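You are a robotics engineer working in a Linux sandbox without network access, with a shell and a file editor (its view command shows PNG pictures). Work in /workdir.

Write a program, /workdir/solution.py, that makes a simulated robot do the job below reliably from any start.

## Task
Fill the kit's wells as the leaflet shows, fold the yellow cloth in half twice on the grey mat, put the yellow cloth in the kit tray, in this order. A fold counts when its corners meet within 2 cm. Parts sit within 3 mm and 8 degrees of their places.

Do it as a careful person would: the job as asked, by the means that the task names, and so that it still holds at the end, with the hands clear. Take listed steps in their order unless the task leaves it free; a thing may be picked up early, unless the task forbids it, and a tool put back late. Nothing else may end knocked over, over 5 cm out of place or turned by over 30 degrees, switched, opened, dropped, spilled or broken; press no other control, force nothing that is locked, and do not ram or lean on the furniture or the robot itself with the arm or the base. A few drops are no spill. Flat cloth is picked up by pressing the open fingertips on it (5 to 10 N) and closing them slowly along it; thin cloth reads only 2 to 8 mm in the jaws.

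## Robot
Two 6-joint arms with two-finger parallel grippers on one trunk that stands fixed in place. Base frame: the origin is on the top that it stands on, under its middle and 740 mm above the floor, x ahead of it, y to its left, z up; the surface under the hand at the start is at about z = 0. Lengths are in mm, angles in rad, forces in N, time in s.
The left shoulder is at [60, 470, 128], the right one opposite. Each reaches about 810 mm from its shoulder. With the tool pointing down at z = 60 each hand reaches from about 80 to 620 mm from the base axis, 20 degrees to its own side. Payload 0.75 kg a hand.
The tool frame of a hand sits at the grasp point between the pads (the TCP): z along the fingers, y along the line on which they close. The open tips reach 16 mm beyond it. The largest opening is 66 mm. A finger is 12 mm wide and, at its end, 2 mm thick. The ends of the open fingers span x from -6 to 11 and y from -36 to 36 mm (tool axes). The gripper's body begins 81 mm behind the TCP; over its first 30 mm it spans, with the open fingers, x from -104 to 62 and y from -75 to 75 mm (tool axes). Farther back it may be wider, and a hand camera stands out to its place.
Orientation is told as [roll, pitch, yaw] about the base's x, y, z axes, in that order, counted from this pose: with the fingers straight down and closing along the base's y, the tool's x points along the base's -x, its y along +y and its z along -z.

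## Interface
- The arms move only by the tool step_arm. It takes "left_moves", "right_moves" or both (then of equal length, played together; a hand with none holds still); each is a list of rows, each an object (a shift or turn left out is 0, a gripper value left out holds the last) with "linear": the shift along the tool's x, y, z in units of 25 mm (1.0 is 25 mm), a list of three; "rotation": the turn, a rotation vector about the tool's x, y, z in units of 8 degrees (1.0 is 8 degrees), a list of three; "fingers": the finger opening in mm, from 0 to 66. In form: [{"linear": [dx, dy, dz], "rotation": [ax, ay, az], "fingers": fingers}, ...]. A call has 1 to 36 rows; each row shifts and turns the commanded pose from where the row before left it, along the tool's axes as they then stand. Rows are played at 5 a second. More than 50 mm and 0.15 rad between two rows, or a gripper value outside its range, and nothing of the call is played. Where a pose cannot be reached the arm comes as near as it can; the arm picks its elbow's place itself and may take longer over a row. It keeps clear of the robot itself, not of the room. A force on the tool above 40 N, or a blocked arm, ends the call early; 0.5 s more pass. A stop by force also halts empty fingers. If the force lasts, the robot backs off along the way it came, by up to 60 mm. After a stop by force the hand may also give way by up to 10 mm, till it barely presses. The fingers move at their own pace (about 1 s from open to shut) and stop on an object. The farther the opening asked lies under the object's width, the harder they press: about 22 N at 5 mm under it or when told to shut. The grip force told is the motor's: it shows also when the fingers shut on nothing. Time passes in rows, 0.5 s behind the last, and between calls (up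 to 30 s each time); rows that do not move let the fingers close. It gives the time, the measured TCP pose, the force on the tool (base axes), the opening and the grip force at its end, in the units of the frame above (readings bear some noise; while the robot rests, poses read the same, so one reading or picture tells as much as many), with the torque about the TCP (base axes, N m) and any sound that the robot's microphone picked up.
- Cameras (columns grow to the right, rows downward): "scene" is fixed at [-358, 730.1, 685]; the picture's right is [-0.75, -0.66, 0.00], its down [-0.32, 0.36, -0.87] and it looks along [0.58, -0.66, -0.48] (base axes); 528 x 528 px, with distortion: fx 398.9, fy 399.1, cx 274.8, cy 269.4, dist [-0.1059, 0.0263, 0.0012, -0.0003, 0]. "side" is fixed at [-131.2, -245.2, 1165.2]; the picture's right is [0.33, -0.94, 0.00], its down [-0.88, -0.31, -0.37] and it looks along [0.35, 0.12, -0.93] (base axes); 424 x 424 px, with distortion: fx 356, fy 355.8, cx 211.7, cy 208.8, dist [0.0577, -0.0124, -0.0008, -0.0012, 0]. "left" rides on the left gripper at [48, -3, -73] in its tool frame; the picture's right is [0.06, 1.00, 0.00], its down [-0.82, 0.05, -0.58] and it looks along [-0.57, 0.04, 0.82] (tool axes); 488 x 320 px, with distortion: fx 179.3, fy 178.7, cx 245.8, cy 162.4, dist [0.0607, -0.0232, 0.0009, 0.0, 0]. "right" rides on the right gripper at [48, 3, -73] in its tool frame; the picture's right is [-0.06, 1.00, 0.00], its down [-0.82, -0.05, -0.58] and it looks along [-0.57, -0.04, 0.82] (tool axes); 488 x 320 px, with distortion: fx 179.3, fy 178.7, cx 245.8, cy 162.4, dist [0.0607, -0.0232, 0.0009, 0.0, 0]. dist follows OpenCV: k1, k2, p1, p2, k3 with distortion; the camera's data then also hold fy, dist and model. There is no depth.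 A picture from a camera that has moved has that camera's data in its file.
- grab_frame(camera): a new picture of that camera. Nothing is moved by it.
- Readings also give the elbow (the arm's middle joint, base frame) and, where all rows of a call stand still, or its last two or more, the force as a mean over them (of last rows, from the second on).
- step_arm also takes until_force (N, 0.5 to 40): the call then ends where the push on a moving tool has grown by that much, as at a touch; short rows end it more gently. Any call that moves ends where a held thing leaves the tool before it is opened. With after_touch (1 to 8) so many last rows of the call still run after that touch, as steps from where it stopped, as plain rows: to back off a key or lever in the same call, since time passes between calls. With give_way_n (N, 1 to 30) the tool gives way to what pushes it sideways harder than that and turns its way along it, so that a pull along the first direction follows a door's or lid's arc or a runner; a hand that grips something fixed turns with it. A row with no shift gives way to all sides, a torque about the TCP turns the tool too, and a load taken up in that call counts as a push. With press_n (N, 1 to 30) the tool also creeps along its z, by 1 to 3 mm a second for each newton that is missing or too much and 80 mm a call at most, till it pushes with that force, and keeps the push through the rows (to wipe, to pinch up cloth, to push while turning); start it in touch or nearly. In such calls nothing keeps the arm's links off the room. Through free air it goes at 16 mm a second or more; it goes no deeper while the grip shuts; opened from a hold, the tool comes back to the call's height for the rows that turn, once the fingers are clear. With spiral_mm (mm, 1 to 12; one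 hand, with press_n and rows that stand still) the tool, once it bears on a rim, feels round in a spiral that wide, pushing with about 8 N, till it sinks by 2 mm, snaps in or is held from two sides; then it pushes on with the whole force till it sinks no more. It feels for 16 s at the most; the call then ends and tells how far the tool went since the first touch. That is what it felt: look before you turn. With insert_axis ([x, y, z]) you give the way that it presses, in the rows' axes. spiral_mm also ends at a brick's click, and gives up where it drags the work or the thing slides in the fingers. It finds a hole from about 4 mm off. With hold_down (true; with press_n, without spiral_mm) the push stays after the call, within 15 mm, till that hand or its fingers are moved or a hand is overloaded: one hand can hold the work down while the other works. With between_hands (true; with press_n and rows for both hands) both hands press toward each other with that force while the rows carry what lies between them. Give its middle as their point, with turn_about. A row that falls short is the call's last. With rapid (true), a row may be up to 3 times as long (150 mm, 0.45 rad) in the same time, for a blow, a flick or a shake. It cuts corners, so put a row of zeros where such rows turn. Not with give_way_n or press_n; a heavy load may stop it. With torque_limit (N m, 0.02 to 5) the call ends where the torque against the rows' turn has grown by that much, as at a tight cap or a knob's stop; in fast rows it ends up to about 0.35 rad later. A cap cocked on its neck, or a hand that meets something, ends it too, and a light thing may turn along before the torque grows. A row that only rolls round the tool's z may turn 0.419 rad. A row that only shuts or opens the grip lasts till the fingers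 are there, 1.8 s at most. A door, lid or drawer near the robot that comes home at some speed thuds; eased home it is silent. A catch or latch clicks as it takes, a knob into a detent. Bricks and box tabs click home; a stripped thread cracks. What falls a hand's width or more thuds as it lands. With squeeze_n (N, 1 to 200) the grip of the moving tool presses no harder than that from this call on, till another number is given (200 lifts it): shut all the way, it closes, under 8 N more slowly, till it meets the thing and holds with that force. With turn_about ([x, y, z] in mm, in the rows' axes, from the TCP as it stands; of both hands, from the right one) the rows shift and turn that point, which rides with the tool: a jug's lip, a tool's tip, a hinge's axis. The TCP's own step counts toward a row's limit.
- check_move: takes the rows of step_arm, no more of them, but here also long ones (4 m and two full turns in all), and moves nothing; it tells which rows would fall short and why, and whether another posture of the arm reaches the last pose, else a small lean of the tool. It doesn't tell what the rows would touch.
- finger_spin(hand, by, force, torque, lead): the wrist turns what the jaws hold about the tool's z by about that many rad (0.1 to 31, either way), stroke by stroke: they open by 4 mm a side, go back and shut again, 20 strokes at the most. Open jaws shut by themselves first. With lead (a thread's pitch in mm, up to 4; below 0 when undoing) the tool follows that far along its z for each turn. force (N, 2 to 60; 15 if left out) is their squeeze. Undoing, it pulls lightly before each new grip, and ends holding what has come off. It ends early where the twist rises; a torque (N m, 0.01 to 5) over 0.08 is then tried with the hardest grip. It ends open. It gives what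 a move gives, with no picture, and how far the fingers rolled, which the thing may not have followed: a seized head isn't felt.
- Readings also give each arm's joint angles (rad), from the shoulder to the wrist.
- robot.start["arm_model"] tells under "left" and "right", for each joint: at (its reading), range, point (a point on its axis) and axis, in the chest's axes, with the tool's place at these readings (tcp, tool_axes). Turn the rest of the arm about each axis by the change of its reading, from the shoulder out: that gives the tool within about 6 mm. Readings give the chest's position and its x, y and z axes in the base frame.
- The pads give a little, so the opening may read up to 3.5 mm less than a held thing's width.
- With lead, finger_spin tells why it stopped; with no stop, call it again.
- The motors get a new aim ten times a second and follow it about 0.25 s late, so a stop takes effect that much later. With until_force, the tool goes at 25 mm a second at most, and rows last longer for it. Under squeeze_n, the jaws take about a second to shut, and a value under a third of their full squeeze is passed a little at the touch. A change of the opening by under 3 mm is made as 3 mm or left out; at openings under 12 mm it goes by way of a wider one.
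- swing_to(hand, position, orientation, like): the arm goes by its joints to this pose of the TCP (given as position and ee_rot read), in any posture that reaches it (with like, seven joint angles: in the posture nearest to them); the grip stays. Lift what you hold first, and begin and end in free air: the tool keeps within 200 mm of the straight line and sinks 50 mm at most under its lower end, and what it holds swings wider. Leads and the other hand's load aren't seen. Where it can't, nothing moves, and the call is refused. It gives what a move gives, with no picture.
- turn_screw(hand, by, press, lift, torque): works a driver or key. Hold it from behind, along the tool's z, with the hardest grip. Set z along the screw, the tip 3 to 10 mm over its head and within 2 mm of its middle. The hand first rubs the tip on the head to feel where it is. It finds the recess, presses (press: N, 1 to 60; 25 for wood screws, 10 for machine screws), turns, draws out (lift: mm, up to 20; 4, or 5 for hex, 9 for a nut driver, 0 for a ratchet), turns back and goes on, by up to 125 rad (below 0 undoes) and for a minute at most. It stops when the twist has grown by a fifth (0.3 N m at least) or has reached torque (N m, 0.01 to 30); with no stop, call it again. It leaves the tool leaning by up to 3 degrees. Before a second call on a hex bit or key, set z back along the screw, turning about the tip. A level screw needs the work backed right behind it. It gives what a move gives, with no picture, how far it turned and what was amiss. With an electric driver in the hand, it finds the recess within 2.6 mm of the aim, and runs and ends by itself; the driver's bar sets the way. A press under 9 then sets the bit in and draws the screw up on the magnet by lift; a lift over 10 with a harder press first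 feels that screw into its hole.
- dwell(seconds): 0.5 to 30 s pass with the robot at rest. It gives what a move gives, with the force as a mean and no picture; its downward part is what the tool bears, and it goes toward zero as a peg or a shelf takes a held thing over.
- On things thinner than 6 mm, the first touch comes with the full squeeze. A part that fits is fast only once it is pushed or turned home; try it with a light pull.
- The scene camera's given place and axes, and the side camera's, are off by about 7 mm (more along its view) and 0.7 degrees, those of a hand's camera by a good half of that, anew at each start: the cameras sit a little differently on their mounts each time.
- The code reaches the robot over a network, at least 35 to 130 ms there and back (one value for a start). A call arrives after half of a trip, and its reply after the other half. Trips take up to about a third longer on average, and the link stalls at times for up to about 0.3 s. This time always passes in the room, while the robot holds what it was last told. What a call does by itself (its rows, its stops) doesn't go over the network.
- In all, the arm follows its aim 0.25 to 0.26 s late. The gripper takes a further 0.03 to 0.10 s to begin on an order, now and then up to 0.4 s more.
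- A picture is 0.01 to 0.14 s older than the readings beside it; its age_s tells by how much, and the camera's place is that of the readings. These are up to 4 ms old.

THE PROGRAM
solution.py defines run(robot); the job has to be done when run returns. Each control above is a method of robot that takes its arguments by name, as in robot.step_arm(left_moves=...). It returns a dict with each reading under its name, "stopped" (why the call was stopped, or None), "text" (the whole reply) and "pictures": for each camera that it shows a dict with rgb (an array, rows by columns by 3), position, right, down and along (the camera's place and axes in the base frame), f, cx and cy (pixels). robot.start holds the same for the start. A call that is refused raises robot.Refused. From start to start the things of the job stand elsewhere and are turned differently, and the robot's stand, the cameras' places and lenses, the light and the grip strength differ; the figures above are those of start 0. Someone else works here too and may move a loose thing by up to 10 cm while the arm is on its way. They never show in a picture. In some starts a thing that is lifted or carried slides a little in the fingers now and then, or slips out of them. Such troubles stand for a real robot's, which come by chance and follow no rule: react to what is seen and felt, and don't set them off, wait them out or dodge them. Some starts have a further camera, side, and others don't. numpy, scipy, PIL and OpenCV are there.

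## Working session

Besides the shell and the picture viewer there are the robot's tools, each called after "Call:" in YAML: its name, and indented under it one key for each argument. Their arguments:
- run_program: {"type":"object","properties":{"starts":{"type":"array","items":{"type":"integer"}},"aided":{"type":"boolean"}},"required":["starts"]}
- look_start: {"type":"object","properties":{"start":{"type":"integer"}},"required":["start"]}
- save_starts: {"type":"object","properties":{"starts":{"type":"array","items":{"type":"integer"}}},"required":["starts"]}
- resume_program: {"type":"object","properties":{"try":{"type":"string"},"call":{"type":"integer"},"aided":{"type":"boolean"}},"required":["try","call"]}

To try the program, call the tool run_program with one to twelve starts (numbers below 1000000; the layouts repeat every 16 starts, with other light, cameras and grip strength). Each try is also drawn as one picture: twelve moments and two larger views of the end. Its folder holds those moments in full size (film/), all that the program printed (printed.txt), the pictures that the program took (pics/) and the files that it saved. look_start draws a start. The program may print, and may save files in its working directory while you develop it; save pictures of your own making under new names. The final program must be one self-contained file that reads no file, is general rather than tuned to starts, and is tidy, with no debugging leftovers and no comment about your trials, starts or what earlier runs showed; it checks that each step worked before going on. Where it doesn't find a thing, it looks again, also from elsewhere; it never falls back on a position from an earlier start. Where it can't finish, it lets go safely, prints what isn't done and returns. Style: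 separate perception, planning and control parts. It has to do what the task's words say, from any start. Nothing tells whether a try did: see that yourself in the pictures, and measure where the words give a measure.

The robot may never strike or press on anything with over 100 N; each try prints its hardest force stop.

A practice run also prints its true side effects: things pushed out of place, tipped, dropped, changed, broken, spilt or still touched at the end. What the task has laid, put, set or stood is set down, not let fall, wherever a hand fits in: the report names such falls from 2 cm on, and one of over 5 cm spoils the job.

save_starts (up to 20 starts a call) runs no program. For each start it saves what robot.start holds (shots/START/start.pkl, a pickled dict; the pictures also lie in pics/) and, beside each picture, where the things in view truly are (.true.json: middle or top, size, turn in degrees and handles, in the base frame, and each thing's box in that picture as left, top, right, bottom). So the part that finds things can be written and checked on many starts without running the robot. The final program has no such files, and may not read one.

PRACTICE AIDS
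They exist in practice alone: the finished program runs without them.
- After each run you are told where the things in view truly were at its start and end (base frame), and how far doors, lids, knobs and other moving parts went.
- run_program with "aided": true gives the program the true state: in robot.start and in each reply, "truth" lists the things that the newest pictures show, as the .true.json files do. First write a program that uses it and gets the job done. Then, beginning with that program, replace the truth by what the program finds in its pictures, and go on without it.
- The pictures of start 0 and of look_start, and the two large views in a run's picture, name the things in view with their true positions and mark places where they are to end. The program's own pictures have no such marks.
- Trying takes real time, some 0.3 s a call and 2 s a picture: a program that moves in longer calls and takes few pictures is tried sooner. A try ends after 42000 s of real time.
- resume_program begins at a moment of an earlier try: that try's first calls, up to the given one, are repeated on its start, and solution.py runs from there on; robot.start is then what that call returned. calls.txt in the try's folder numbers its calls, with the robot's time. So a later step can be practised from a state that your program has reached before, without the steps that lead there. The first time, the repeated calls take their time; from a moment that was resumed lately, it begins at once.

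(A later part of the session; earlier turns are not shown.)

```bash
cd /workdir && cat src/55_cloth_plans.py && cat src/65_grips.py
```

```text
# ======================================================================================
# Planning: sweeps with the cloth
# ======================================================================================

# How a hand may lean: about the line on which its fingers close, and toward the inner finger.
LEVEL_LEANS = grid([0, -7, 7, -14, 14, -21, 21, -28, 28], [0]) * DEG
FREE_LEANS = np.r_[grid([0, -7, 7, -14, 14, -21, 21, -28, 28, -38, 38, -50, 50], [0]), grid([0, -14, 14, -28, 28, -42, 42], [-18, 18]),
                   grid([0, -20, 20, -38, 38], [-38, 38])] * DEG
HOVER = 90.0
RELEASE_GAP, DRAW_OFF, PACKET_DRAW = 13.0, 24.0, 14.0


@dataclass
class Stop:
    """A place that the fingertips pass and the way from them in which the inner finger lies.

    The hand may turn from that way by play.  If it is to be level, both fingertips are equally high, unless a tilt lowers the outer one.
    """
    point: np.ndarray
    inner: np.ndarray
    play: float = 0.0
    level: bool = False
    tilt: float = 0.0


@dataclass
class Sweep:
    """The tool poses of one hand from its pinch to its release; side is that of the inner finger along the tool's y."""
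    poses: list
    surfaces: list
    side: int
    gap: float
    merit: float


def rate(room, ease=1.0):
    """What it costs to have this little room round an arm, and this little ease in its joints."""
    return room - 16 + 30 * np.minimum(ease - 0.3, 0) - 1e3 * ((room < 2) | (ease < 0.04))


class Choices:
    """All ways in which a hand can stand at each of its stops, and how good they are by room and reach."""

    def __init__(self, arm, scene, stops, gap, side):
        self.side, self.gap, self.stages = side, gap, []
        for stop in stops:
            body = tips = hand_points(gap if stop is stops[0] else 8)
            if stop is stops[-1] and self.stages:
                body = np.r_[body, hand_points(RELEASE_GAP + 5)[::2] - side * DRAW_OFF * Y]
            leans = FREE_LEANS if self.stages and not stop.level else LEVEL_LEANS
            stances = np.array([(*lean, turn) for lean in leans for turn in {0, -stop.play, stop.play}])
            yaw = bearing(side * stop.inner) - np.pi / 2
            poses = [tool_pose(stop.point, yaw + turn, pitch, side * (stop.tilt - toward)) * Pose(-TIP) for pitch, toward, turn in stances]
            lowest = 0.1 if self.stages else stop.point[2] + 0.1
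            poses = [pose.shifted(max(lowest - pose(tips)[:, 2].min(), 0) * Z) for pose in poses]
            joints = np.array([arm.joints(pose) for pose in poses])
            ease = np.array([arm.margin(q) for q in joints])
            kept = np.flatnonzero(ease >= min(0.04, ease.max()))
            poses, surfaces = [poses[index] for index in kept], np.float32([arm.surfaces(q, body) for q in joints[kept]])
            merit = rate(self.room(scene, surfaces), ease[kept]) - 5 * norm(stances[kept] * [1, 1.5, 3])
            if not self.stages:
                above = [arm.joints(pose.shifted(HOVER * Z)) for pose in poses]
                merit += rate(self.room(scene, np.array([arm.surfaces(q, body) for q in above])), np.array([arm.margin(q) for q in above])) / 2
                merit -= 20 * stances[kept, 0] ** 2
            good = np.argsort(-merit)[:40]
            self.stages.append(([poses[index] for index in good], joints[kept][good], surfaces[good], merit[good], stances[kept, 0][good]))

    @staticmethod
    def room(scene, surfaces):
        return room_for(scene, np.maximum(surfaces[:, 0], [-np.inf, -np.inf, 0]))

    def best(self, stiffness, others=None):
        """The best sweep, if twisting the cloth costs stiffness and the other arm has these surfaces at the stops."""
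        totals, trails, last = np.zeros(1), [[]], None
        for index, (_, joints, surfaces, merit, pitches) in enumerate(self.stages):
            if others is not None:
                merit = merit + rate(room_beside(others[index], surfaces))
            table = totals[:, None] + merit
            if last is not None:
                steps = abs(last[0][:, None] - joints)[..., 3:].max(-1)
                table = table - 6 * steps - 1e3 * (steps > 2.6) - stiffness * abs(last[1][:, None] - pitches)
            totals, trails, last = table.max(0), [trails[before] + [choice] for choice, before in enumerate(table.argmax(0))], (joints, pitches)
        chosen = list(zip(self.stages, trails[totals.argmax()]))
        return Sweep([stage[0][choice] for stage, choice in chosen], [stage[2][choice] for stage, choice in chosen],
                     self.side, self.gap, totals.max())


def merit_of(sweeps):
    return sum(sweep.merit for sweep in sweeps.values())


def best_sweeps(arms, scene, stops, gap, stiffness):
    """The best way to take one hand, or both together, through their stops, leaning as room and reach need."""
    choices = {name: [Choices(arms[name], scene, own, gap, side) for side in (1, -1)] for name, own in stops.items()}

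    def best(name, others=None):
        return max((choice.best(stiffness, others) for choice in choices[name]), key=lambda sweep: sweep.merit)

    alone = {name: best(name) for name in stops}
    if len(stops) == 1 or merit_of(alone) < IMPOSSIBLE:
        return alone
    plans = []
    for first, second in itertools.permutations(stops):
        plan = {first: best(first, [[stop.point + np.outer(np.arange(0, 240, 20), Z)] * 2 for stop in stops[second]])}
        for name, other in ((second, first), (first, second), (second, first)):
            plan[name] = best(name, plan[other].surfaces)
        plans.append(plan)
    return max(plans, key=merit_of)


def is_clear_between(arms, scene, sweeps):
    """Whether there is room and reach on the legs from stop to stop too."""
    paths = joint_paths(arms, {name: sweep.poses for name, sweep in sweeps.items()}, 200)
    surfaces = {name: np.array([arms[name].surfaces(q, hand_points(8)) for q in path]) for name, path in paths.items()}
    if len(sweeps) == 2 and min(room_beside(*pair) for pair in zip(*surfaces.values())) <= 0:
        return False
    return all(Choices.room(scene, surfaces[name]).min() > 0 and min(map(arms[name].margin, path)) > -0.1 for name, path in paths.items())


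def plan_sweeps(arms, scene, stops, gap, stiffness=0.0):
    """The sweeps through the stops; None if there is no room or reach for them."""
    for part in ({name: own[:1] for name, own in stops.items()}, stops):
        sweeps = best_sweeps(arms, scene, part, gap, stiffness)
        if merit_of(sweeps) < IMPOSSIBLE:
            return None
    if not is_clear_between(arms, scene, sweeps):
        LOG("not clear between")
        return None
    return sweeps


# ======================================================================================
# Planning: what to do with the cloth
# ======================================================================================

SPREAD_GAP, FOLD_GAP, ARCH_GAP, STOW_GAP = 42, 44, 62, 38
# How far and how high the strip's closed edge is drawn to arch it, and at which heights, try by try, its open edge is pinched then.
ARCH_DRAW, ARCH_TOP, ARCH_PINCHES, ARCH_INSETS = 45, 22, (17, 15, 19), {"right": 14, "left": 18}
# How far from the packet's free end the inner finger stands to clasp its fold, and the tilt that takes the outer one under it.
CLASP_REACH, CLASP_TILT = 130, 10 * DEG
# Where the folded edge is laid, the best place first, and the way there: x in that place's frame, z, and a swerve and a tilt in degrees.
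STRIP_PLACES = [placed(x, y, -37 * DEG) * Pose(50 * X) for x, y in ((210, 112), (212, 124), (198, 112), (200, 126), (225, 124))]
STRIP_WAY = [(-178, 155, 0, 0), (-158, 129, 0, 0), (-113, 117, 0, 0), (-22, 26, 0, 0), (0, 7, 0, 0)]
PACKET_PLACES = [placed(x, y, yaw * DEG) for x, y, yaw in ((182, 58, -128), (190, 55, -135), (172, 72, -135), (195, 70, -128), (172, 58, -150))]
PACKET_WAY = [(-190, 155, -20, 45), (-170, 129, -20, 55), (-133, 116, 0, 55), (-48, 25, 0, 30), (-30, 11, 0, 10), (0, 9, 0, 0)]
BEHIND_FOLD = -57 * X
OPENING_PLACE = np.array([230.0, 140.0, 0.0])


@dataclass
class Move:
    """Something to do with the cloth: the hands' sweeps, where its middle will lie then, and how hard the fingertips press at first."""
    kind: str
    sweeps: dict
    middle: np.ndarray
    force: float

    @property
    def is_drag(self):
        """Whether the cloth is only drawn over the table, from one stop to another."""
        return all(len(sweep.poses) == 2 for sweep in self.sweeps.values())

    @property
    def summit(self):
        """The number of the highest stop, at which the cloth is left a moment to come to rest."""
        return int(np.argmax([pose(TIP)[2] for pose in next(iter(self.sweeps.values())).poses]))


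def turning(start, end, share):
    return heading(bearing(start) + share * wrap(bearing(end) - bearing(start)))


def line_across(start, end):
    """A frame midway between two points with its y toward the second, and half their distance."""
    return placed(*(start + end)[:2] / 2, bearing(np.cross(end - start, Z))), norm(end - start) / 2


def middle_line(outline, way):
    """The same for the line that halves the cloth across this way."""
    tips = outline.quad(way)
    return line_across(*(tips[[0, 3]] + tips[[1, 2]]) / 2)


def gate_of(scene):
    """A frame in the gap between the mast and the nearest part in its well, with its x on the way into the tray's bay."""
    part = min(PARTS, key=lambda part: norm(scene.tray(part.well.p)))
    well = at_height(scene.tray(part.well.p), 0)
    return line_across(ROBOT_FOOTPRINTS[0][2] * unit(well), well - part.radius * unit(well))[0]


def edge_options(outline, creased):
    """Pairs of corners to lift the cloth by, anticlockwise, those first that are likeliest to be the ends of one of its edges.

    Each comes with whether that is sure, which it isn't near the creased places.
    """
    corners, options = outline.corners(), []
    merits = {corner: corner.merit * all(norm((corner.tip - place)[:2]) > 70 for place in creased) for corner in corners}
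    for first, second in itertools.permutations(corners, 2):
        edge, way = outline.edge(first, second), unit(second.tip - first.tip)
        if len(edge) <= len(outline.points) / 2 and 225 < norm(second.tip - first.tip) < 345:
            passed = max([c.merit for c in corners if 0 < (c.place - first.place) % len(outline.points) < len(edge) + 30], default=0)
            bow = abs(np.cross(edge - first.tip, way)[:, 2]).max()
            straight, whole = np.exp(-(bow / 30) ** 2), np.exp(-((norm(np.diff(edge, axis=0)).sum() - CLOTH_SIDE) / 30) ** 2)
            sure = min(merits[first], merits[second]) > 0.45 + 0.2 * way[1] and bow < 24 and whole > 0.5
            options.append((merits[first] + merits[second] + straight + whole - 0.5 * passed + sure * (3 - way[1] / 2), first, second, sure))
    return [option[1:] for option in sorted(options, key=lambda option: -option[0])]


def spread_stops(pinches, place):
    """Stops that lift the cloth till it hangs from both hands, and lay it out along a frame's x, with the held edge tucked in at its origin."""
    way = np.sign(place.R[0, 0])
    ends = np.array([pinches[name].point for name in ("right", "left")])
    across, half, stops = unit(ends[1] - ends[0]), norm(ends[1] - ends[0]) / 2, {}
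    inner = np.sign(pinches["left"].inner @ np.cross(across, Z)) * way * place.R[:, 0]
    path = [(-268, 300), (-258, 240), (-215, 218), (-113, 105), (-40, 25), (0, 6)]
    for name, side in (("right", -1), ("left", 1)):
        pinch = pinches[name]
        halfway = (ends.mean(0) + place(path[0][0] * X)) / 2 + side * (half - 3) * turning(across, way * place.R[:, 1], 0.5)
        stops[name] = [pinch, Stop(pinch.point - side * 3 * across + 70 * Z, pinch.inner, 20 * DEG),
                       Stop(halfway + 220 * Z, turning(pinch.inner, inner, 0.5), 20 * DEG)]
        stops[name] += [Stop(place([x, way * side * half, z]), inner) for x, z in path]
    return stops


def folding_stops(line, spots, place, way):
    """Stops that pinch the cloth at spots along a frame's y, lift it till its halves hang together, and lay it down by a way to a place.

    Its free end brushes the table in passing and so trails flat, and the rest comes down drawn tight.
    With a swerve the left hand starts farther back, turned by that angle about the right one, and so brushes longer.
    With a tilt it bends the layers less on their way to the table, so that they are less staggered.
    """
    stops = {}
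    for name, y in spots.items():
        slack = y - np.sign(y)
        stops[name] = [Stop(line(y * Y), -line.R[:, 0]), Stop(line([0, slack, 153]), -line.R[:, 0])]
        for x, z, swerve, tilt in way:
            frame, tilt = place * placed(x, spots["right"], swerve * DEG), tilt * DEG * (name == "left")
            stops[name].append(Stop(frame([0, slack - spots["right"], z]), -frame.R[:, 0], level=z < 30 or tilt > 0, tilt=tilt))
    return stops


def skimming(layers):
    """How far above the table the fingertips begin to feel for the top one of so many layers."""
    return (1.5 + 2 * layers) * Z if layers else 0 * Z


def in_a_row(made, kind):
    return len(list(itertools.takewhile(lambda move: move.startswith(kind), made[::-1])))


class ClothPlanner:
    """Gives the moves for which there is room and reach, the best first."""

    def __init__(self, arms, scene):
        self.arms, self.scene = arms, scene
        far_edge = grid([132], np.linspace(-170, 170, 12), [5])
        squares = [placed(x, 165, 0) for x in range(255, 210, -5)]
        self.square = next((square for square in squares if room_for(scene, square(far_edge)) > 10), squares[-1])

    def next_moves(self, outline, form, spoilt, tried, made, left_at):
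        """Moves that bring the job on from a form of the cloth, or undo it if it is spoilt.

        tried lists the kinds of all moves so far, made those since it was last undone, and left_at is where the fingers last let go.
        """
        if spoilt:
            is_strip = outline.shape()[0][-1] > 0.75 * CLOTH_SIDE
            yield from self.openings(outline) if is_strip else self.peels(outline)
            yield from self.shifts(outline, OPENING_PLACE)
        elif form != SHEET:
            yield from self.second_folds(outline, tried.count("second fold")) if form == STRIP else self.stows(outline)
            yield from self.shifts(outline, (STRIP_PLACES if form == STRIP else PACKET_PLACES)[0](BEHIND_FOLD))
        elif outline.has_form(SHEET, np.clip(1.5 * (len(made) - 12), 0, 12)):
            yield from self.first_folds(outline)
        if spoilt or form == SHEET:
            yield from self.opening_moves(outline, made, left_at)

    def opening_moves(self, outline, made, left_at):
        pulled, slid, share = in_a_row(made, "pull"), in_a_row(made, "slide"), outline.area / CLOTH_SIDE ** 2
        if (in_a_row(made, "spread") and share > 0.75) or (0 < slid < 3 and share < 0.95):
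            way = 1 if made[-1].endswith("near") else -1
< truncated lines 283-343 >
...    return self.drags("shift", lead - 25 * unit(shift), shift, goal) if norm(shift) > 25 else []

    def spreads(self, outline, tips, layers):
        """Moves that lift the cloth by a pair of corners and lay it out, away from the robot or toward it.

        Where there may be several layers, they skim the top one, a little farther in.
        """
        inner = np.cross(Z, unit(tips[1] - tips[0]))
        points = [outline.foothold(tip, inner, SPREAD_GAP + 14 * bool(layers)) for tip in tips]
        if any(point is None for point in points) or norm(points[0] - points[1]) < 190:
            return
        options = [("spread away", ("right", "left"), placed(103, 0, 0))]
        options += [("spread near", ("left", "right"), placed(x, y, np.pi)) for x, y in ((-155, 40), (-145, 30), (-130, 30), (-120, 10))]
        for kind, names, place in options:
            pinches = {name: Stop(point + skimming(layers), inner, 15 * DEG * bool(layers)) for name, point in zip(names, points)}
            place = self.square * place
            if unit(pinches["left"].point - pinches["right"].point)[1] > -0.2:
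                yield from self.moves(kind, spread_stops(pinches, place), place(-130 * X), SPREAD_GAP, 0 if layers else 5, stiffness=0)

    def unrollings(self, outline, way):
        """Moves that draw the spread cloth away (way 1) or near (-1), so that a tuck in the trailing edge rolls out."""
        edge, _ = line_across(*outline.quad(way * X)[1:3])
        for shift in grid([65, 50], [0, 20, -20, 40, -40, 60, -60], [0]) @ edge.R.T:
            if self.lies_free(outline.points[::10] + shift, 4):
                stops = [Stop(edge(-25 * X) + step, edge.R[:, 1]) for step in (0, shift)]
                yield from self.moves("slide away" if way > 0 else "slide near", {"left": stops}, outline.centre + shift, 60, 6)

    def openings(self, outline):
        """Moves that spread a strip out again by the corners of its top layer."""
        along = outline.long_way(Y)
        left, right = outline.quad(np.cross(Z, along))[1:3]
        for inset in (26, 40, 12):
            yield from itertools.islice(self.spreads(outline, [left - inset * along, right + inset * along], 2), 1)

    def peels(self, outline):
        """Moves that skim the packet's top layer at its free end and draw it away from the fold, which so rolls open."""
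        gate, tray = gate_of(self.scene), self.scene.tray
        end = line_across(*outline.quad(gate.R[:, 0])[[0, 3]])[0]
        in_tray = (abs(tray.inverse()(end(42 * X))) < TRAY_RIM).all()
        start = end([42, 0, TRAY_FLOOR * in_tray]) + skimming(4)
        if in_tray:
            via = [Stop(gate([x, 0, 62]), gate.R[:, 0], 15 * DEG) for x in (40, -25)]
            options = [(via, gate * Pose(x * X)) for x in (-240, -210, -180)]
        else:
            ways = heading(np.array([80, 72, 88, 64, 96, 110]) * DEG)
            options = [([], placed(*(start + 310 * way)[:2], bearing(-way))) for way in ways if norm(start - OPENING_PLACE) < 140]
            options = [option for option in options if room_for(self.scene, option[1](grid(np.arange(-50, 300, 10), [-80, 80], [8]))) > 8]
        for via, place in options:
            stops = [Stop(start, end.R[:, 0], 15 * DEG), Stop(start + end.R @ [-15, 0, 38], end.R[:, 0], 15 * DEG)] + via
            stops += [Stop(place([x, 0, z]), place.R[:, 0], 15 * DEG) for x, z in ((-25, 45), (0, 10))]
            yield from self.moves("peel", {"right" if in_tray else "left": stops}, place(110 * X), SPREAD_GAP, 0)

    def first_folds(self, outline):
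        """Moves that pinch the flat cloth at both ends of its middle line, and lay it down as a strip."""
        line, half = middle_line(outline, X)
        for place in STRIP_PLACES:
            stops = folding_stops(line, {"right": 20 - half, "left": half - 20}, place, STRIP_WAY)
            yield from self.moves("first fold", stops, place(BEHIND_FOLD), FOLD_GAP, 8)

    def second_folds(self, outline, tries):
        """Moves that pinch both layers of the strip at the ends of its middle line, and lay it down as a packet that faces the gate."""
        line, half = middle_line(outline, outline.long_way(gate_of(self.scene).R[:, 0]))
        heights = {"right": ARCH_TOP, "left": ARCH_PINCHES[tries % len(ARCH_PINCHES)]}
        for place in PACKET_PLACES:
            stops = folding_stops(line * Pose(ARCH_DRAW * Y), {"right": half - ARCH_INSETS["right"], "left": ARCH_INSETS["left"] - half}, place, PACKET_WAY)
            for name, (first, *_) in stops.items():
                stops[name][:1] = [Stop(first.point + shift, first.inner, level=True) for shift in (-ARCH_DRAW * line.R[:, 1], heights[name] * Z)]
            yield from self.moves("second fold", stops, place(BEHIND_FOLD), FOLD_GAP, 8)

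    def stows(self, outline):
        """Moves that take the packet by its fold and draw it over the rim into the tray's bay, so low that it never hangs."""
        gate, tray = gate_of(self.scene), self.scene.tray
        way = [Stop(gate([x, 0, z]), -gate.R[:, 0]) for x, z in ((-25, 53), (40, 58))]
        way += [Stop(tray(point), tray.R @ heading(turn * DEG), level=point[2] < 40) for point, turn in
                (((-42, 55, 58), 75), ((-38, -10, 48), 90), ((-34, -42, 30), 90), ((-32, -62, TRAY_FLOOR + 10), 90))]
        tips = outline.quad(gate.R[:, 0])
        back, edge = (tips[0] + tips[3]) / 2, line_across(*tips[1:3])[0]
        for deeper, force in ((0, 4), (2, 7), (10, 8)):
            point = edge([edge.inverse()(back)[0] + CLASP_REACH + STOW_GAP / 2 - deeper, 0, 0.5])
            point += self.scene.floor_at(point) * Z
            ahead = [stop for stop in way[:-3] if (stop.point - point) @ gate.R[:, 0] > 10] + way[-3:]
            stops = [Stop(point, -edge.R[:, 0], tilt=CLASP_TILT), Stop(point + edge.R @ [5, 0, 30], -edge.R[:, 0])] + ahead
            yield from self.moves("stow", {"right": stops}, at_height(tray(-32 * X), 0), STOW_GAP, force)


def cloth_lookouts(arm, spot, spread):
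    """Tool poses from which a hand's camera sees the table round a spot, strip by strip, from as nearly above as it can."""
    toward = np.sign(arm.shoulder[1])
    poses = []
    for x, y in np.array([(-0.45, 0.95), (0.45, 0.3), (-0.45, -0.3), (0.45, -0.95)]) * [spread, toward * spread]:
        target = at_height(spot, 0) + [x, y, 0]
        options = (gaze(arm, target + [0, toward * 70, height] + back * unit((arm.shoulder - target) * [1, 1, 0]), target, -toward * 90 * DEG)
                   for back in (0, 40, -40, 80, -80, 120, 170, 230, 300) for height in (330, 290))
        poses += itertools.islice((pose for pose in options if arm.margin(arm.joints(pose)) > 0.06), 1)
    return poses


def gaze(arm, eye, spot, yaw):
    """A tool pose with the camera at eye that has a spot in the part of its picture that the fingers leave free."""
    level = tool_pose([0, 0, 0], yaw).R
    sight, wanted = level @ unit([-0.25, 0, 1]), unit(spot - eye)
    R = rotation(unit(np.cross(sight, wanted)) * np.arccos(sight @ wanted)) @ level
    return Pose(eye - R @ arm.mount.p, R)


class Grips:
    """The hands as they drag, pinch, carry and release the cloth."""

    def __init__(self, driver, scene):
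        self.driver, self.scene, self.hands = driver, scene, driver.hands

    def park(self, name):
        """Takes a hand out of the other's way; that one gives way first if it has to."""
        try:
            if norm(self.hands[name].goal.p - PARKS[name].p) > 30:
                self.driver.swing(self.scene, name, PARKS[name], FULL_GAP)
        except Hindered:
            for each in (OTHER[name], name):
                self.driver.swing(self.scene, each, PARKS[each], FULL_GAP)

    def approach(self, sweeps):
        """Brings the hands above their first stops."""
        if "right" not in sweeps:
            self.park("right")
        elif norm((self.hands["left"].goal.p - sweeps["right"].poses[0].p)[:2]) < 300:
            self.park("left")
        for name in sorted(sweeps, reverse=True):
            self.driver.swing(self.scene, name, sweeps[name].poses[0].shifted(HOVER * Z), sweeps[name].gap)

    def hover(self, sweeps, height):
        goals = {name: sweep.poses[0].shifted(height * Z) for name, sweep in sweeps.items()}
        if any(norm(self.hands[name].goal.p - goal.p) > 1 for name, goal in goals.items()) and self.driver.move(goals, speed=120):
            raise Hindered("a hand met something")

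    def set_down(self, sweeps, tolerance, force):
        """Presses the fingertips on the cloth with a force; with none, they just stand at their height."""
        above = {name: sweep.poses[0].shifted(12 * Z) for name, sweep in sweeps.items()}
        self.hover(sweeps, 32)
        for name in sweeps:
            self.hands[name].accept()
        if self.driver.move(above, speed=50):
            raise Hindered("a hand met something")
        self.driver.settle(above, tolerance=tolerance, tries=4, upright=0 if force else 1)
        self.driver.move({name: sweep.poses[0] for name, sweep in sweeps.items()}, speed=25)
        LOG("touch", *[f"{name[0]} {(sweep.poses[0].inverse()(self.hands[name].pose(TIP)) - TIP) * [1, -sweep.side, -1]}" for name, sweep in sweeps.items()])
        if force:
            self.driver.press(sweeps, force)
        else:
            self.driver.settle({name: sweep.poses[0] for name, sweep in sweeps.items()}, tolerance=1.6, upright=1.6)
            LOG("stands", *[f"{name[0]} {self.hands[name].pose(TIP) - sweep.poses[0](TIP)}" for name, sweep in sweeps.items()])

    def drag(self, move):
        """Draws the cloth along under the fingertips."""
        self.set_down(move.sweeps, 3.0, move.force)
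        self.driver.move({name: sweep.poses[1] for name, sweep in move.sweeps.items()}, speed=60)
        self.driver.relax()
        self.lift(move.sweeps)

    def lay(self, move):
        """Grasps the cloth, takes it through the stops and lets go."""
        if move.kind == "second fold":
            self.pinch_in_turn(move.sweeps, move.force)
        elif move.kind == "stow":
            self.clasp(move.sweeps, move.force)
        elif move.force:
            self.pinch(move.sweeps, move.force)
        else:
            self.skim(move.sweeps, np.inf if move.kind == "peel" else 3.55)
        SNAP(move.kind + " pinch")
        self.carry(move.sweeps, slice(1, move.summit + 1))
        SNAP(move.kind + " hang")
        self.carry(move.sweeps, slice(move.summit + 1, None))
        self.driver.settle({name: sweep.poses[-1] for name, sweep in move.sweeps.items()}, tolerance=1.5, tries=2, upright=1)
        SNAP(move.kind + " land")
        self.let_go(move.sweeps, PACKET_DRAW if move.kind == "second fold" else DRAW_OFF)
        SNAP(move.kind + " left")

    def pinch(self, sweeps, force):
        """Presses the open fingertips on the cloth and shuts them along it."""
        self.set_down(sweeps, 1.0, force)
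        self.driver.shut_slowly(sweeps)
        self.check_hold(sweeps)

    def skim(self, sweeps, thickest):
        """Shuts the fingers a little lower each time till they have a good hold, which so is on the top layer alone."""
        self.set_down(sweeps, 1.0, 0)
        names = list(sweeps)
        while names:
            self.driver.shut_slowly(names)
            LOG("skim", *[f"{name[0]} z {self.hands[name].pose(hand_points(8))[:, 2].min():.1f} gap {self.hands[name].gap}" for name in names])
            names = [name for name in names if self.hands[name].gap < 1.75 and self.hands[name].goal(TIP)[2] > -2.5]
            if names:
                self.driver.grip({name: sweeps[name].gap for name in names})
                self.driver.move({name: self.hands[name].goal.shifted(-Z) for name in names}, speed=20)
        self.check_hold(sweeps)
        if max(self.hands[name].gap for name in sweeps) > thickest:
            raise Hindered("a hand has caught more than the top layer")

    def pinch_in_turn(self, sweeps, force):
        """Pinches the closed edge and draws it on, so that the table's drag arches both layers up to the open edge, and shuts on them there."""
        right, left = sweeps["right"], sweeps["left"]
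        self.hover(sweeps, 45)
        self.pinch({"right": right}, force)
        raised = right.poses[0].shifted(ARCH_TOP * Z)
        self.driver.move({"right": [raised, right.poses[1]], "left": [self.hands["left"].goal, left.poses[1].shifted(40 * Z)]}, 40, {"left": ARCH_GAP})
        SNAP("tent")
        self.driver.move({"left": left.poses[1]}, speed=50)
        self.driver.settle({"left": left.poses[1]}, tolerance=1.5, tries=2, upright=1)
        SNAP("tent down")
        self.driver.shut_slowly(["left"])
        self.check_hold(sweeps)

    def clasp(self, sweeps, force):
        """Slides the outer finger along the table under a fold that lies before the inner one, and shuts on it."""
        self.set_down(sweeps, 1.2, 0)
        self.driver.press(sweeps, force, thickness=0)
        SNAP("clasp down")
        self.driver.slide_fingers({name: sweep.side for name, sweep in sweeps.items()}, 0)
        self.driver.await_shut(sweeps)
        self.check_hold(sweeps)

    def check_hold(self, names):
        self.driver.relax()
        LOG("pinched", *[f"{name[0]} {round(self.hands[name].force[2])}N gap {self.hands[name].gap}" for name in names])
        if min(self.hands[name].gap for name in names) < 0.7:
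            raise Hindered("a hand has missed the cloth")

    def carry(self, sweeps, stops):
        """Takes the hands through some of their stops together, to the end even if the cloth slips from one."""
        routes = {name: sweep.poses[stops] for name, sweep in sweeps.items()}
        for _ in range(4):
            if not self.driver.move(routes, speed=105):
                return
            passed = min(np.argmin([norm(pose.p - self.hands[name].pose.p) for pose in route]) for name, route in routes.items())
            routes = {name: route[passed:] for name, route in routes.items()}

    def let_go(self, sweeps, draw):
        """Opens the hands a little and draws them on by some way, so that the pinched ridge leans or falls over as a fold."""
        self.driver.grip({name: self.hands[name].gap + RELEASE_GAP for name in sweeps})
        self.driver.move({name: self.hands[name].goal.shifted(3 * Z - draw * sweep.side * unit(sweep.poses[-1].R[:, 1] * [1, 1, 0]))
                          for name, sweep in sweeps.items()}, speed=60)
        self.lift(sweeps)

    def give_up(self, sweeps):
        """Smooths out what the hands have pinched, and leaves them clear of it."""
        self.driver.relax()
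        holding = [name for name in sweeps if self.hands[name].holds]
        if holding:
            self.driver.slide_fingers(dict.fromkeys(holding, 0), max(sweep.gap for sweep in sweeps.values()) + 4)
        self.lift(sweeps)

    def lift(self, names):
        self.driver.move({name: self.hands[name].goal.shifted(70 * Z) for name in names}, speed=80)
```

```bash
cd /workdir; ls -la runs/060_start2*/log.pkl; ls /tmp/*.py
```

```text
-rw-r--r-- 1 agent agent 32181012 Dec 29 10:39 runs/060_start230/log.pkl
-rw-r--r-- 1 agent agent 39411653 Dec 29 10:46 runs/060_start235/log.pkl
-rw-r--r-- 1 agent agent 40867587 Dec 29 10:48 runs/060_start236/log.pkl
/tmp/a.py
/tmp/ag.py
/tmp/ag2.py
/tmp/ag3.py
/tmp/b.py
/tmp/basin.py
/tmp/body.py
/tmp/c.py
/tmp/c1.py
/tmp/c60.py
/tmp/chk.py
/tmp/cm.py
/tmp/cmp.py
/tmp/curl.py
/tmp/curls.py
/tmp/dry.py
/tmp/dry35.py
/tmp/dryab.py
/tmp/e.py
/tmp/e1.py
/tmp/e2.py
/tmp/e3.py
/tmp/e4.py
/tmp/f2plan.py
/tmp/keep.py
/tmp/l2.py
/tmp/l3.py
/tmp/loose.py
/tmp/map.py
/tmp/mc.py
/tmp/mk.py
/tmp/pk.py
/tmp/pl.py
/tmp/pl2.py
/tmp/pl3.py
/tmp/pl4.py
/tmp/pl5.py
/tmp/prep.py
/tmp/reg.py
/tmp/s_.py
/tmp/shk.py
/tmp/slips.py
/tmp/sn.py
/tmp/sq.py
/tmp/sq2.py
/tmp/st.py
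/tmp/st2.py
/tmp/t.py
/tmp/t1.py
/tmp/t2.py
/tmp/tilt.py
/tmp/v.py
/tmp/v1.py
/tmp/why.py
/tmp/why2.py
```

```bash
cd /workdir && for s in 240 241 242 243 249; do echo == $s; awk '/MOVE second fold/{p=1} p{print} /RESULT second fold/{p=0}' runs/060_start$s/log.txt | cut -c1-330; done
```

```text
== 240
[220 343s] MOVE second fold -73 {'left': (array([160.4, 141.2,   0.1]), array([   0.,    0., -100.]), array([   0.,    0., -100.])), 'right': (array([255.2,  76. ,   1.9]), array([-30.,  20., -93.]), array([-28.,  22., -93.]))}
[224 356s] bare 1094 0
[225 356s] bare 1743 0
[231 363s] touch r [1.2 1.8 1.9]
[233 372s] pinched r 6N gap 4.6
[238 386s] pinched l 0N gap 5.0 r -2N gap 4.6
[240 386s] second fold pinch [[121, -86, 11], [113, -86, 1], [-114, -86, 4], [-108, -90, 4]] [[3, -55, 20], [2, 56, 18]] [5.0, 4.6] 37.0
[256 413s] RESULT second fold pairs [5, 9, 12, 13, 17, 18] C [[-114, -86, 1], [-123, -79, 3], [-126, -82, 5], [-112, -92, 8]] 27.0 | seen 26 [146, 152, 154, 160] 3.6 9.2 not
[447 721s] MOVE second fold -73 {'left': (array([160.3, 152.3,   0.1]), array([   0.,    0., -100.]), array([   0.,    0., -100.])), 'right': (array([253.6,  83.6,   1.9]), array([-29.,  21., -93.]), array([-28.,  22., -93.]))}
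[451 735s] bare 1097 0
[452 735s] bare 1680 0
[460 743s] touch r [ 2.7 -0.9  6.6]
[462 753s] pinched r 6N gap 4.5
[467 762s] pinched l 0N gap 4.3 r -2N gap 4.4
[469 762s] second fold pinch [[114, -88, 6], [112, -87, 1], [-117, -79, 1], [-116, -83, 2]] [[0, -60, 15], [1, 58, 22]] [4.3, 4.4] 36.0
[485 790s] RESULT second fold pairs [3, 7, 9, 13, 18, 19] C [[-93, -100, 1], [-97, -94, 12], [-105, -92, 13], [-103, -94, 14]] 18.0 | seen 25 [148, 150, 152, 152] 2.9 5.0 not
== 241
[237 346s] MOVE second fold -72 {'left': (array([157.1, 148.6,   0.1]), array([   0.,    0., -100.]), array([   0.,    0., -100.])), 'right': (array([250.7,  79.7,   1.9]), array([-29.,  21., -93.]), array([-28.,  22., -93.]))}
[241 359s] bare 1219 0
[242 359s] bare 1805 0
[246 364s] touch r [ 1.1 -0.4  1.7]
[248 369s] pinched r 9N gap 3.4
[253 383s] pinched l 0N gap 4.6 r -1N gap 3.0
[255 383s] second fold pinch [[-109, -88, 3], [118, -89, 5], [119, -92, 3], [-115, -89, 1]] [[3, -55, 19], [2, 57, 15]] [4.6, 3.0] 44.0
[271 408s] RESULT second fold pairs [5, 10, 10, 14, 19, 22] C [[-106, -96, 6], [-113, -90, 1], [-123, -89, 1], [-126, -88, 4]] 25.0 | seen 26 [148, 151, 155, 160] 3.9 9.9 not
== 242
[348 497s] MOVE second fold -87 {'left': (array([157.5, 150.3,   0.7]), array([ 10.,  -7., -99.]), array([   0.,    0., -100.])), 'right': (array([251.4,  82. ,   1.3]), array([-20.,  14., -97.]), array([-28.,  22., -93.]))}
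[352 510s] bare 1345 0
[353 510s] bare 1441 0
[357 515s] touch r [ 1.1 -1.   4. ]
[359 520s] pinched r 9N gap 1.9
[362 534s] pinched l 2N gap 4.7 r -1N gap 1.9
[364 534s] second fold pinch [[-113, -87, 3], [108, -78, 11], [135, -75, 5], [-117, -93, 1]] [[-2, -58, 14], [1, 59, 19]] [4.7, 1.9] 37.0
[380 559s] RESULT second fold pairs [9, 16, 23, 31, 36, 44] C [[-106, -90, 2], [-130, -70, 1], [-146, -69, 1], [-115, -87, 1]] 25.0 | seen 26 [140, 141, 170, 174] 11.6 19.8 not
== 243
[231 330s] MOVE second fold -72 {'left': (array([159.6, 148.7,   0.1]), array([   0.,    0., -100.]), array([   0.,    0., -100.])), 'right': (array([253.2,  80.9,   1.9]), array([-29.,  21., -93.]), array([-28.,  22., -93.]))}
[235 343s] bare 1106 0
[236 343s] bare 1879 0
[241 349s] touch r [1.8 1.2 1.8]
[243 358s] pinched r 7N gap 5.4
[247 376s] pinched l -1N gap 5.1 r -2N gap 5.4
[249 376s] second fold pinch [[-113, -91, 3], [115, -85, 13], [114, -86, 2], [-116, -89, 2]] [[2, -56, 18], [2, 58, 17]] [5.1, 5.4] 34.0
[265 402s] RESULT second fold pairs [7, 8, 10, 10, 17, 19] C [[-111, -93, 7], [-109, -76, 1], [-113, -85, 3], [-117, -90, 6]] 28.0 | seen 25 [147, 149, 150, 151] 2.0 3.8 ok
== 249
[229 331s] MOVE second fold -98 {'left': (array([156.1, 148.2,   0.7]), array([ 10.,  -7., -99.]), array([   0.,    0., -100.])), 'right': (array([249.6,  80.6,   1.9]), array([-29.,  21., -93.]), array([-37.,  29., -88.]))}
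[233 344s] bare 1292 0
[234 344s] bare 1822 0
[239 351s] touch r [0.7 0.7 1.4]
[241 360s] pinched r 8N gap 5.1
[245 374s] pinched l 2N gap 5.6 r -2N gap 4.8
[247 374s] second fold pinch [[-116, -88, 4], [112, -89, 10], [113, -92, 6], [-120, -85, 1]] [[0, -60, 14], [3, 58, 17]] [5.6, 4.8] 33.0
[263 402s] RESULT second fold pairs [4, 6, 8, 9, 9, 10] C [[-105, -94, 8], [-101, -91, 1], [-110, -89, 1], [-109, -92, 4]] 13.0 | seen 25 [147, 149, 152, 153] 1.2 1.9 ok
```

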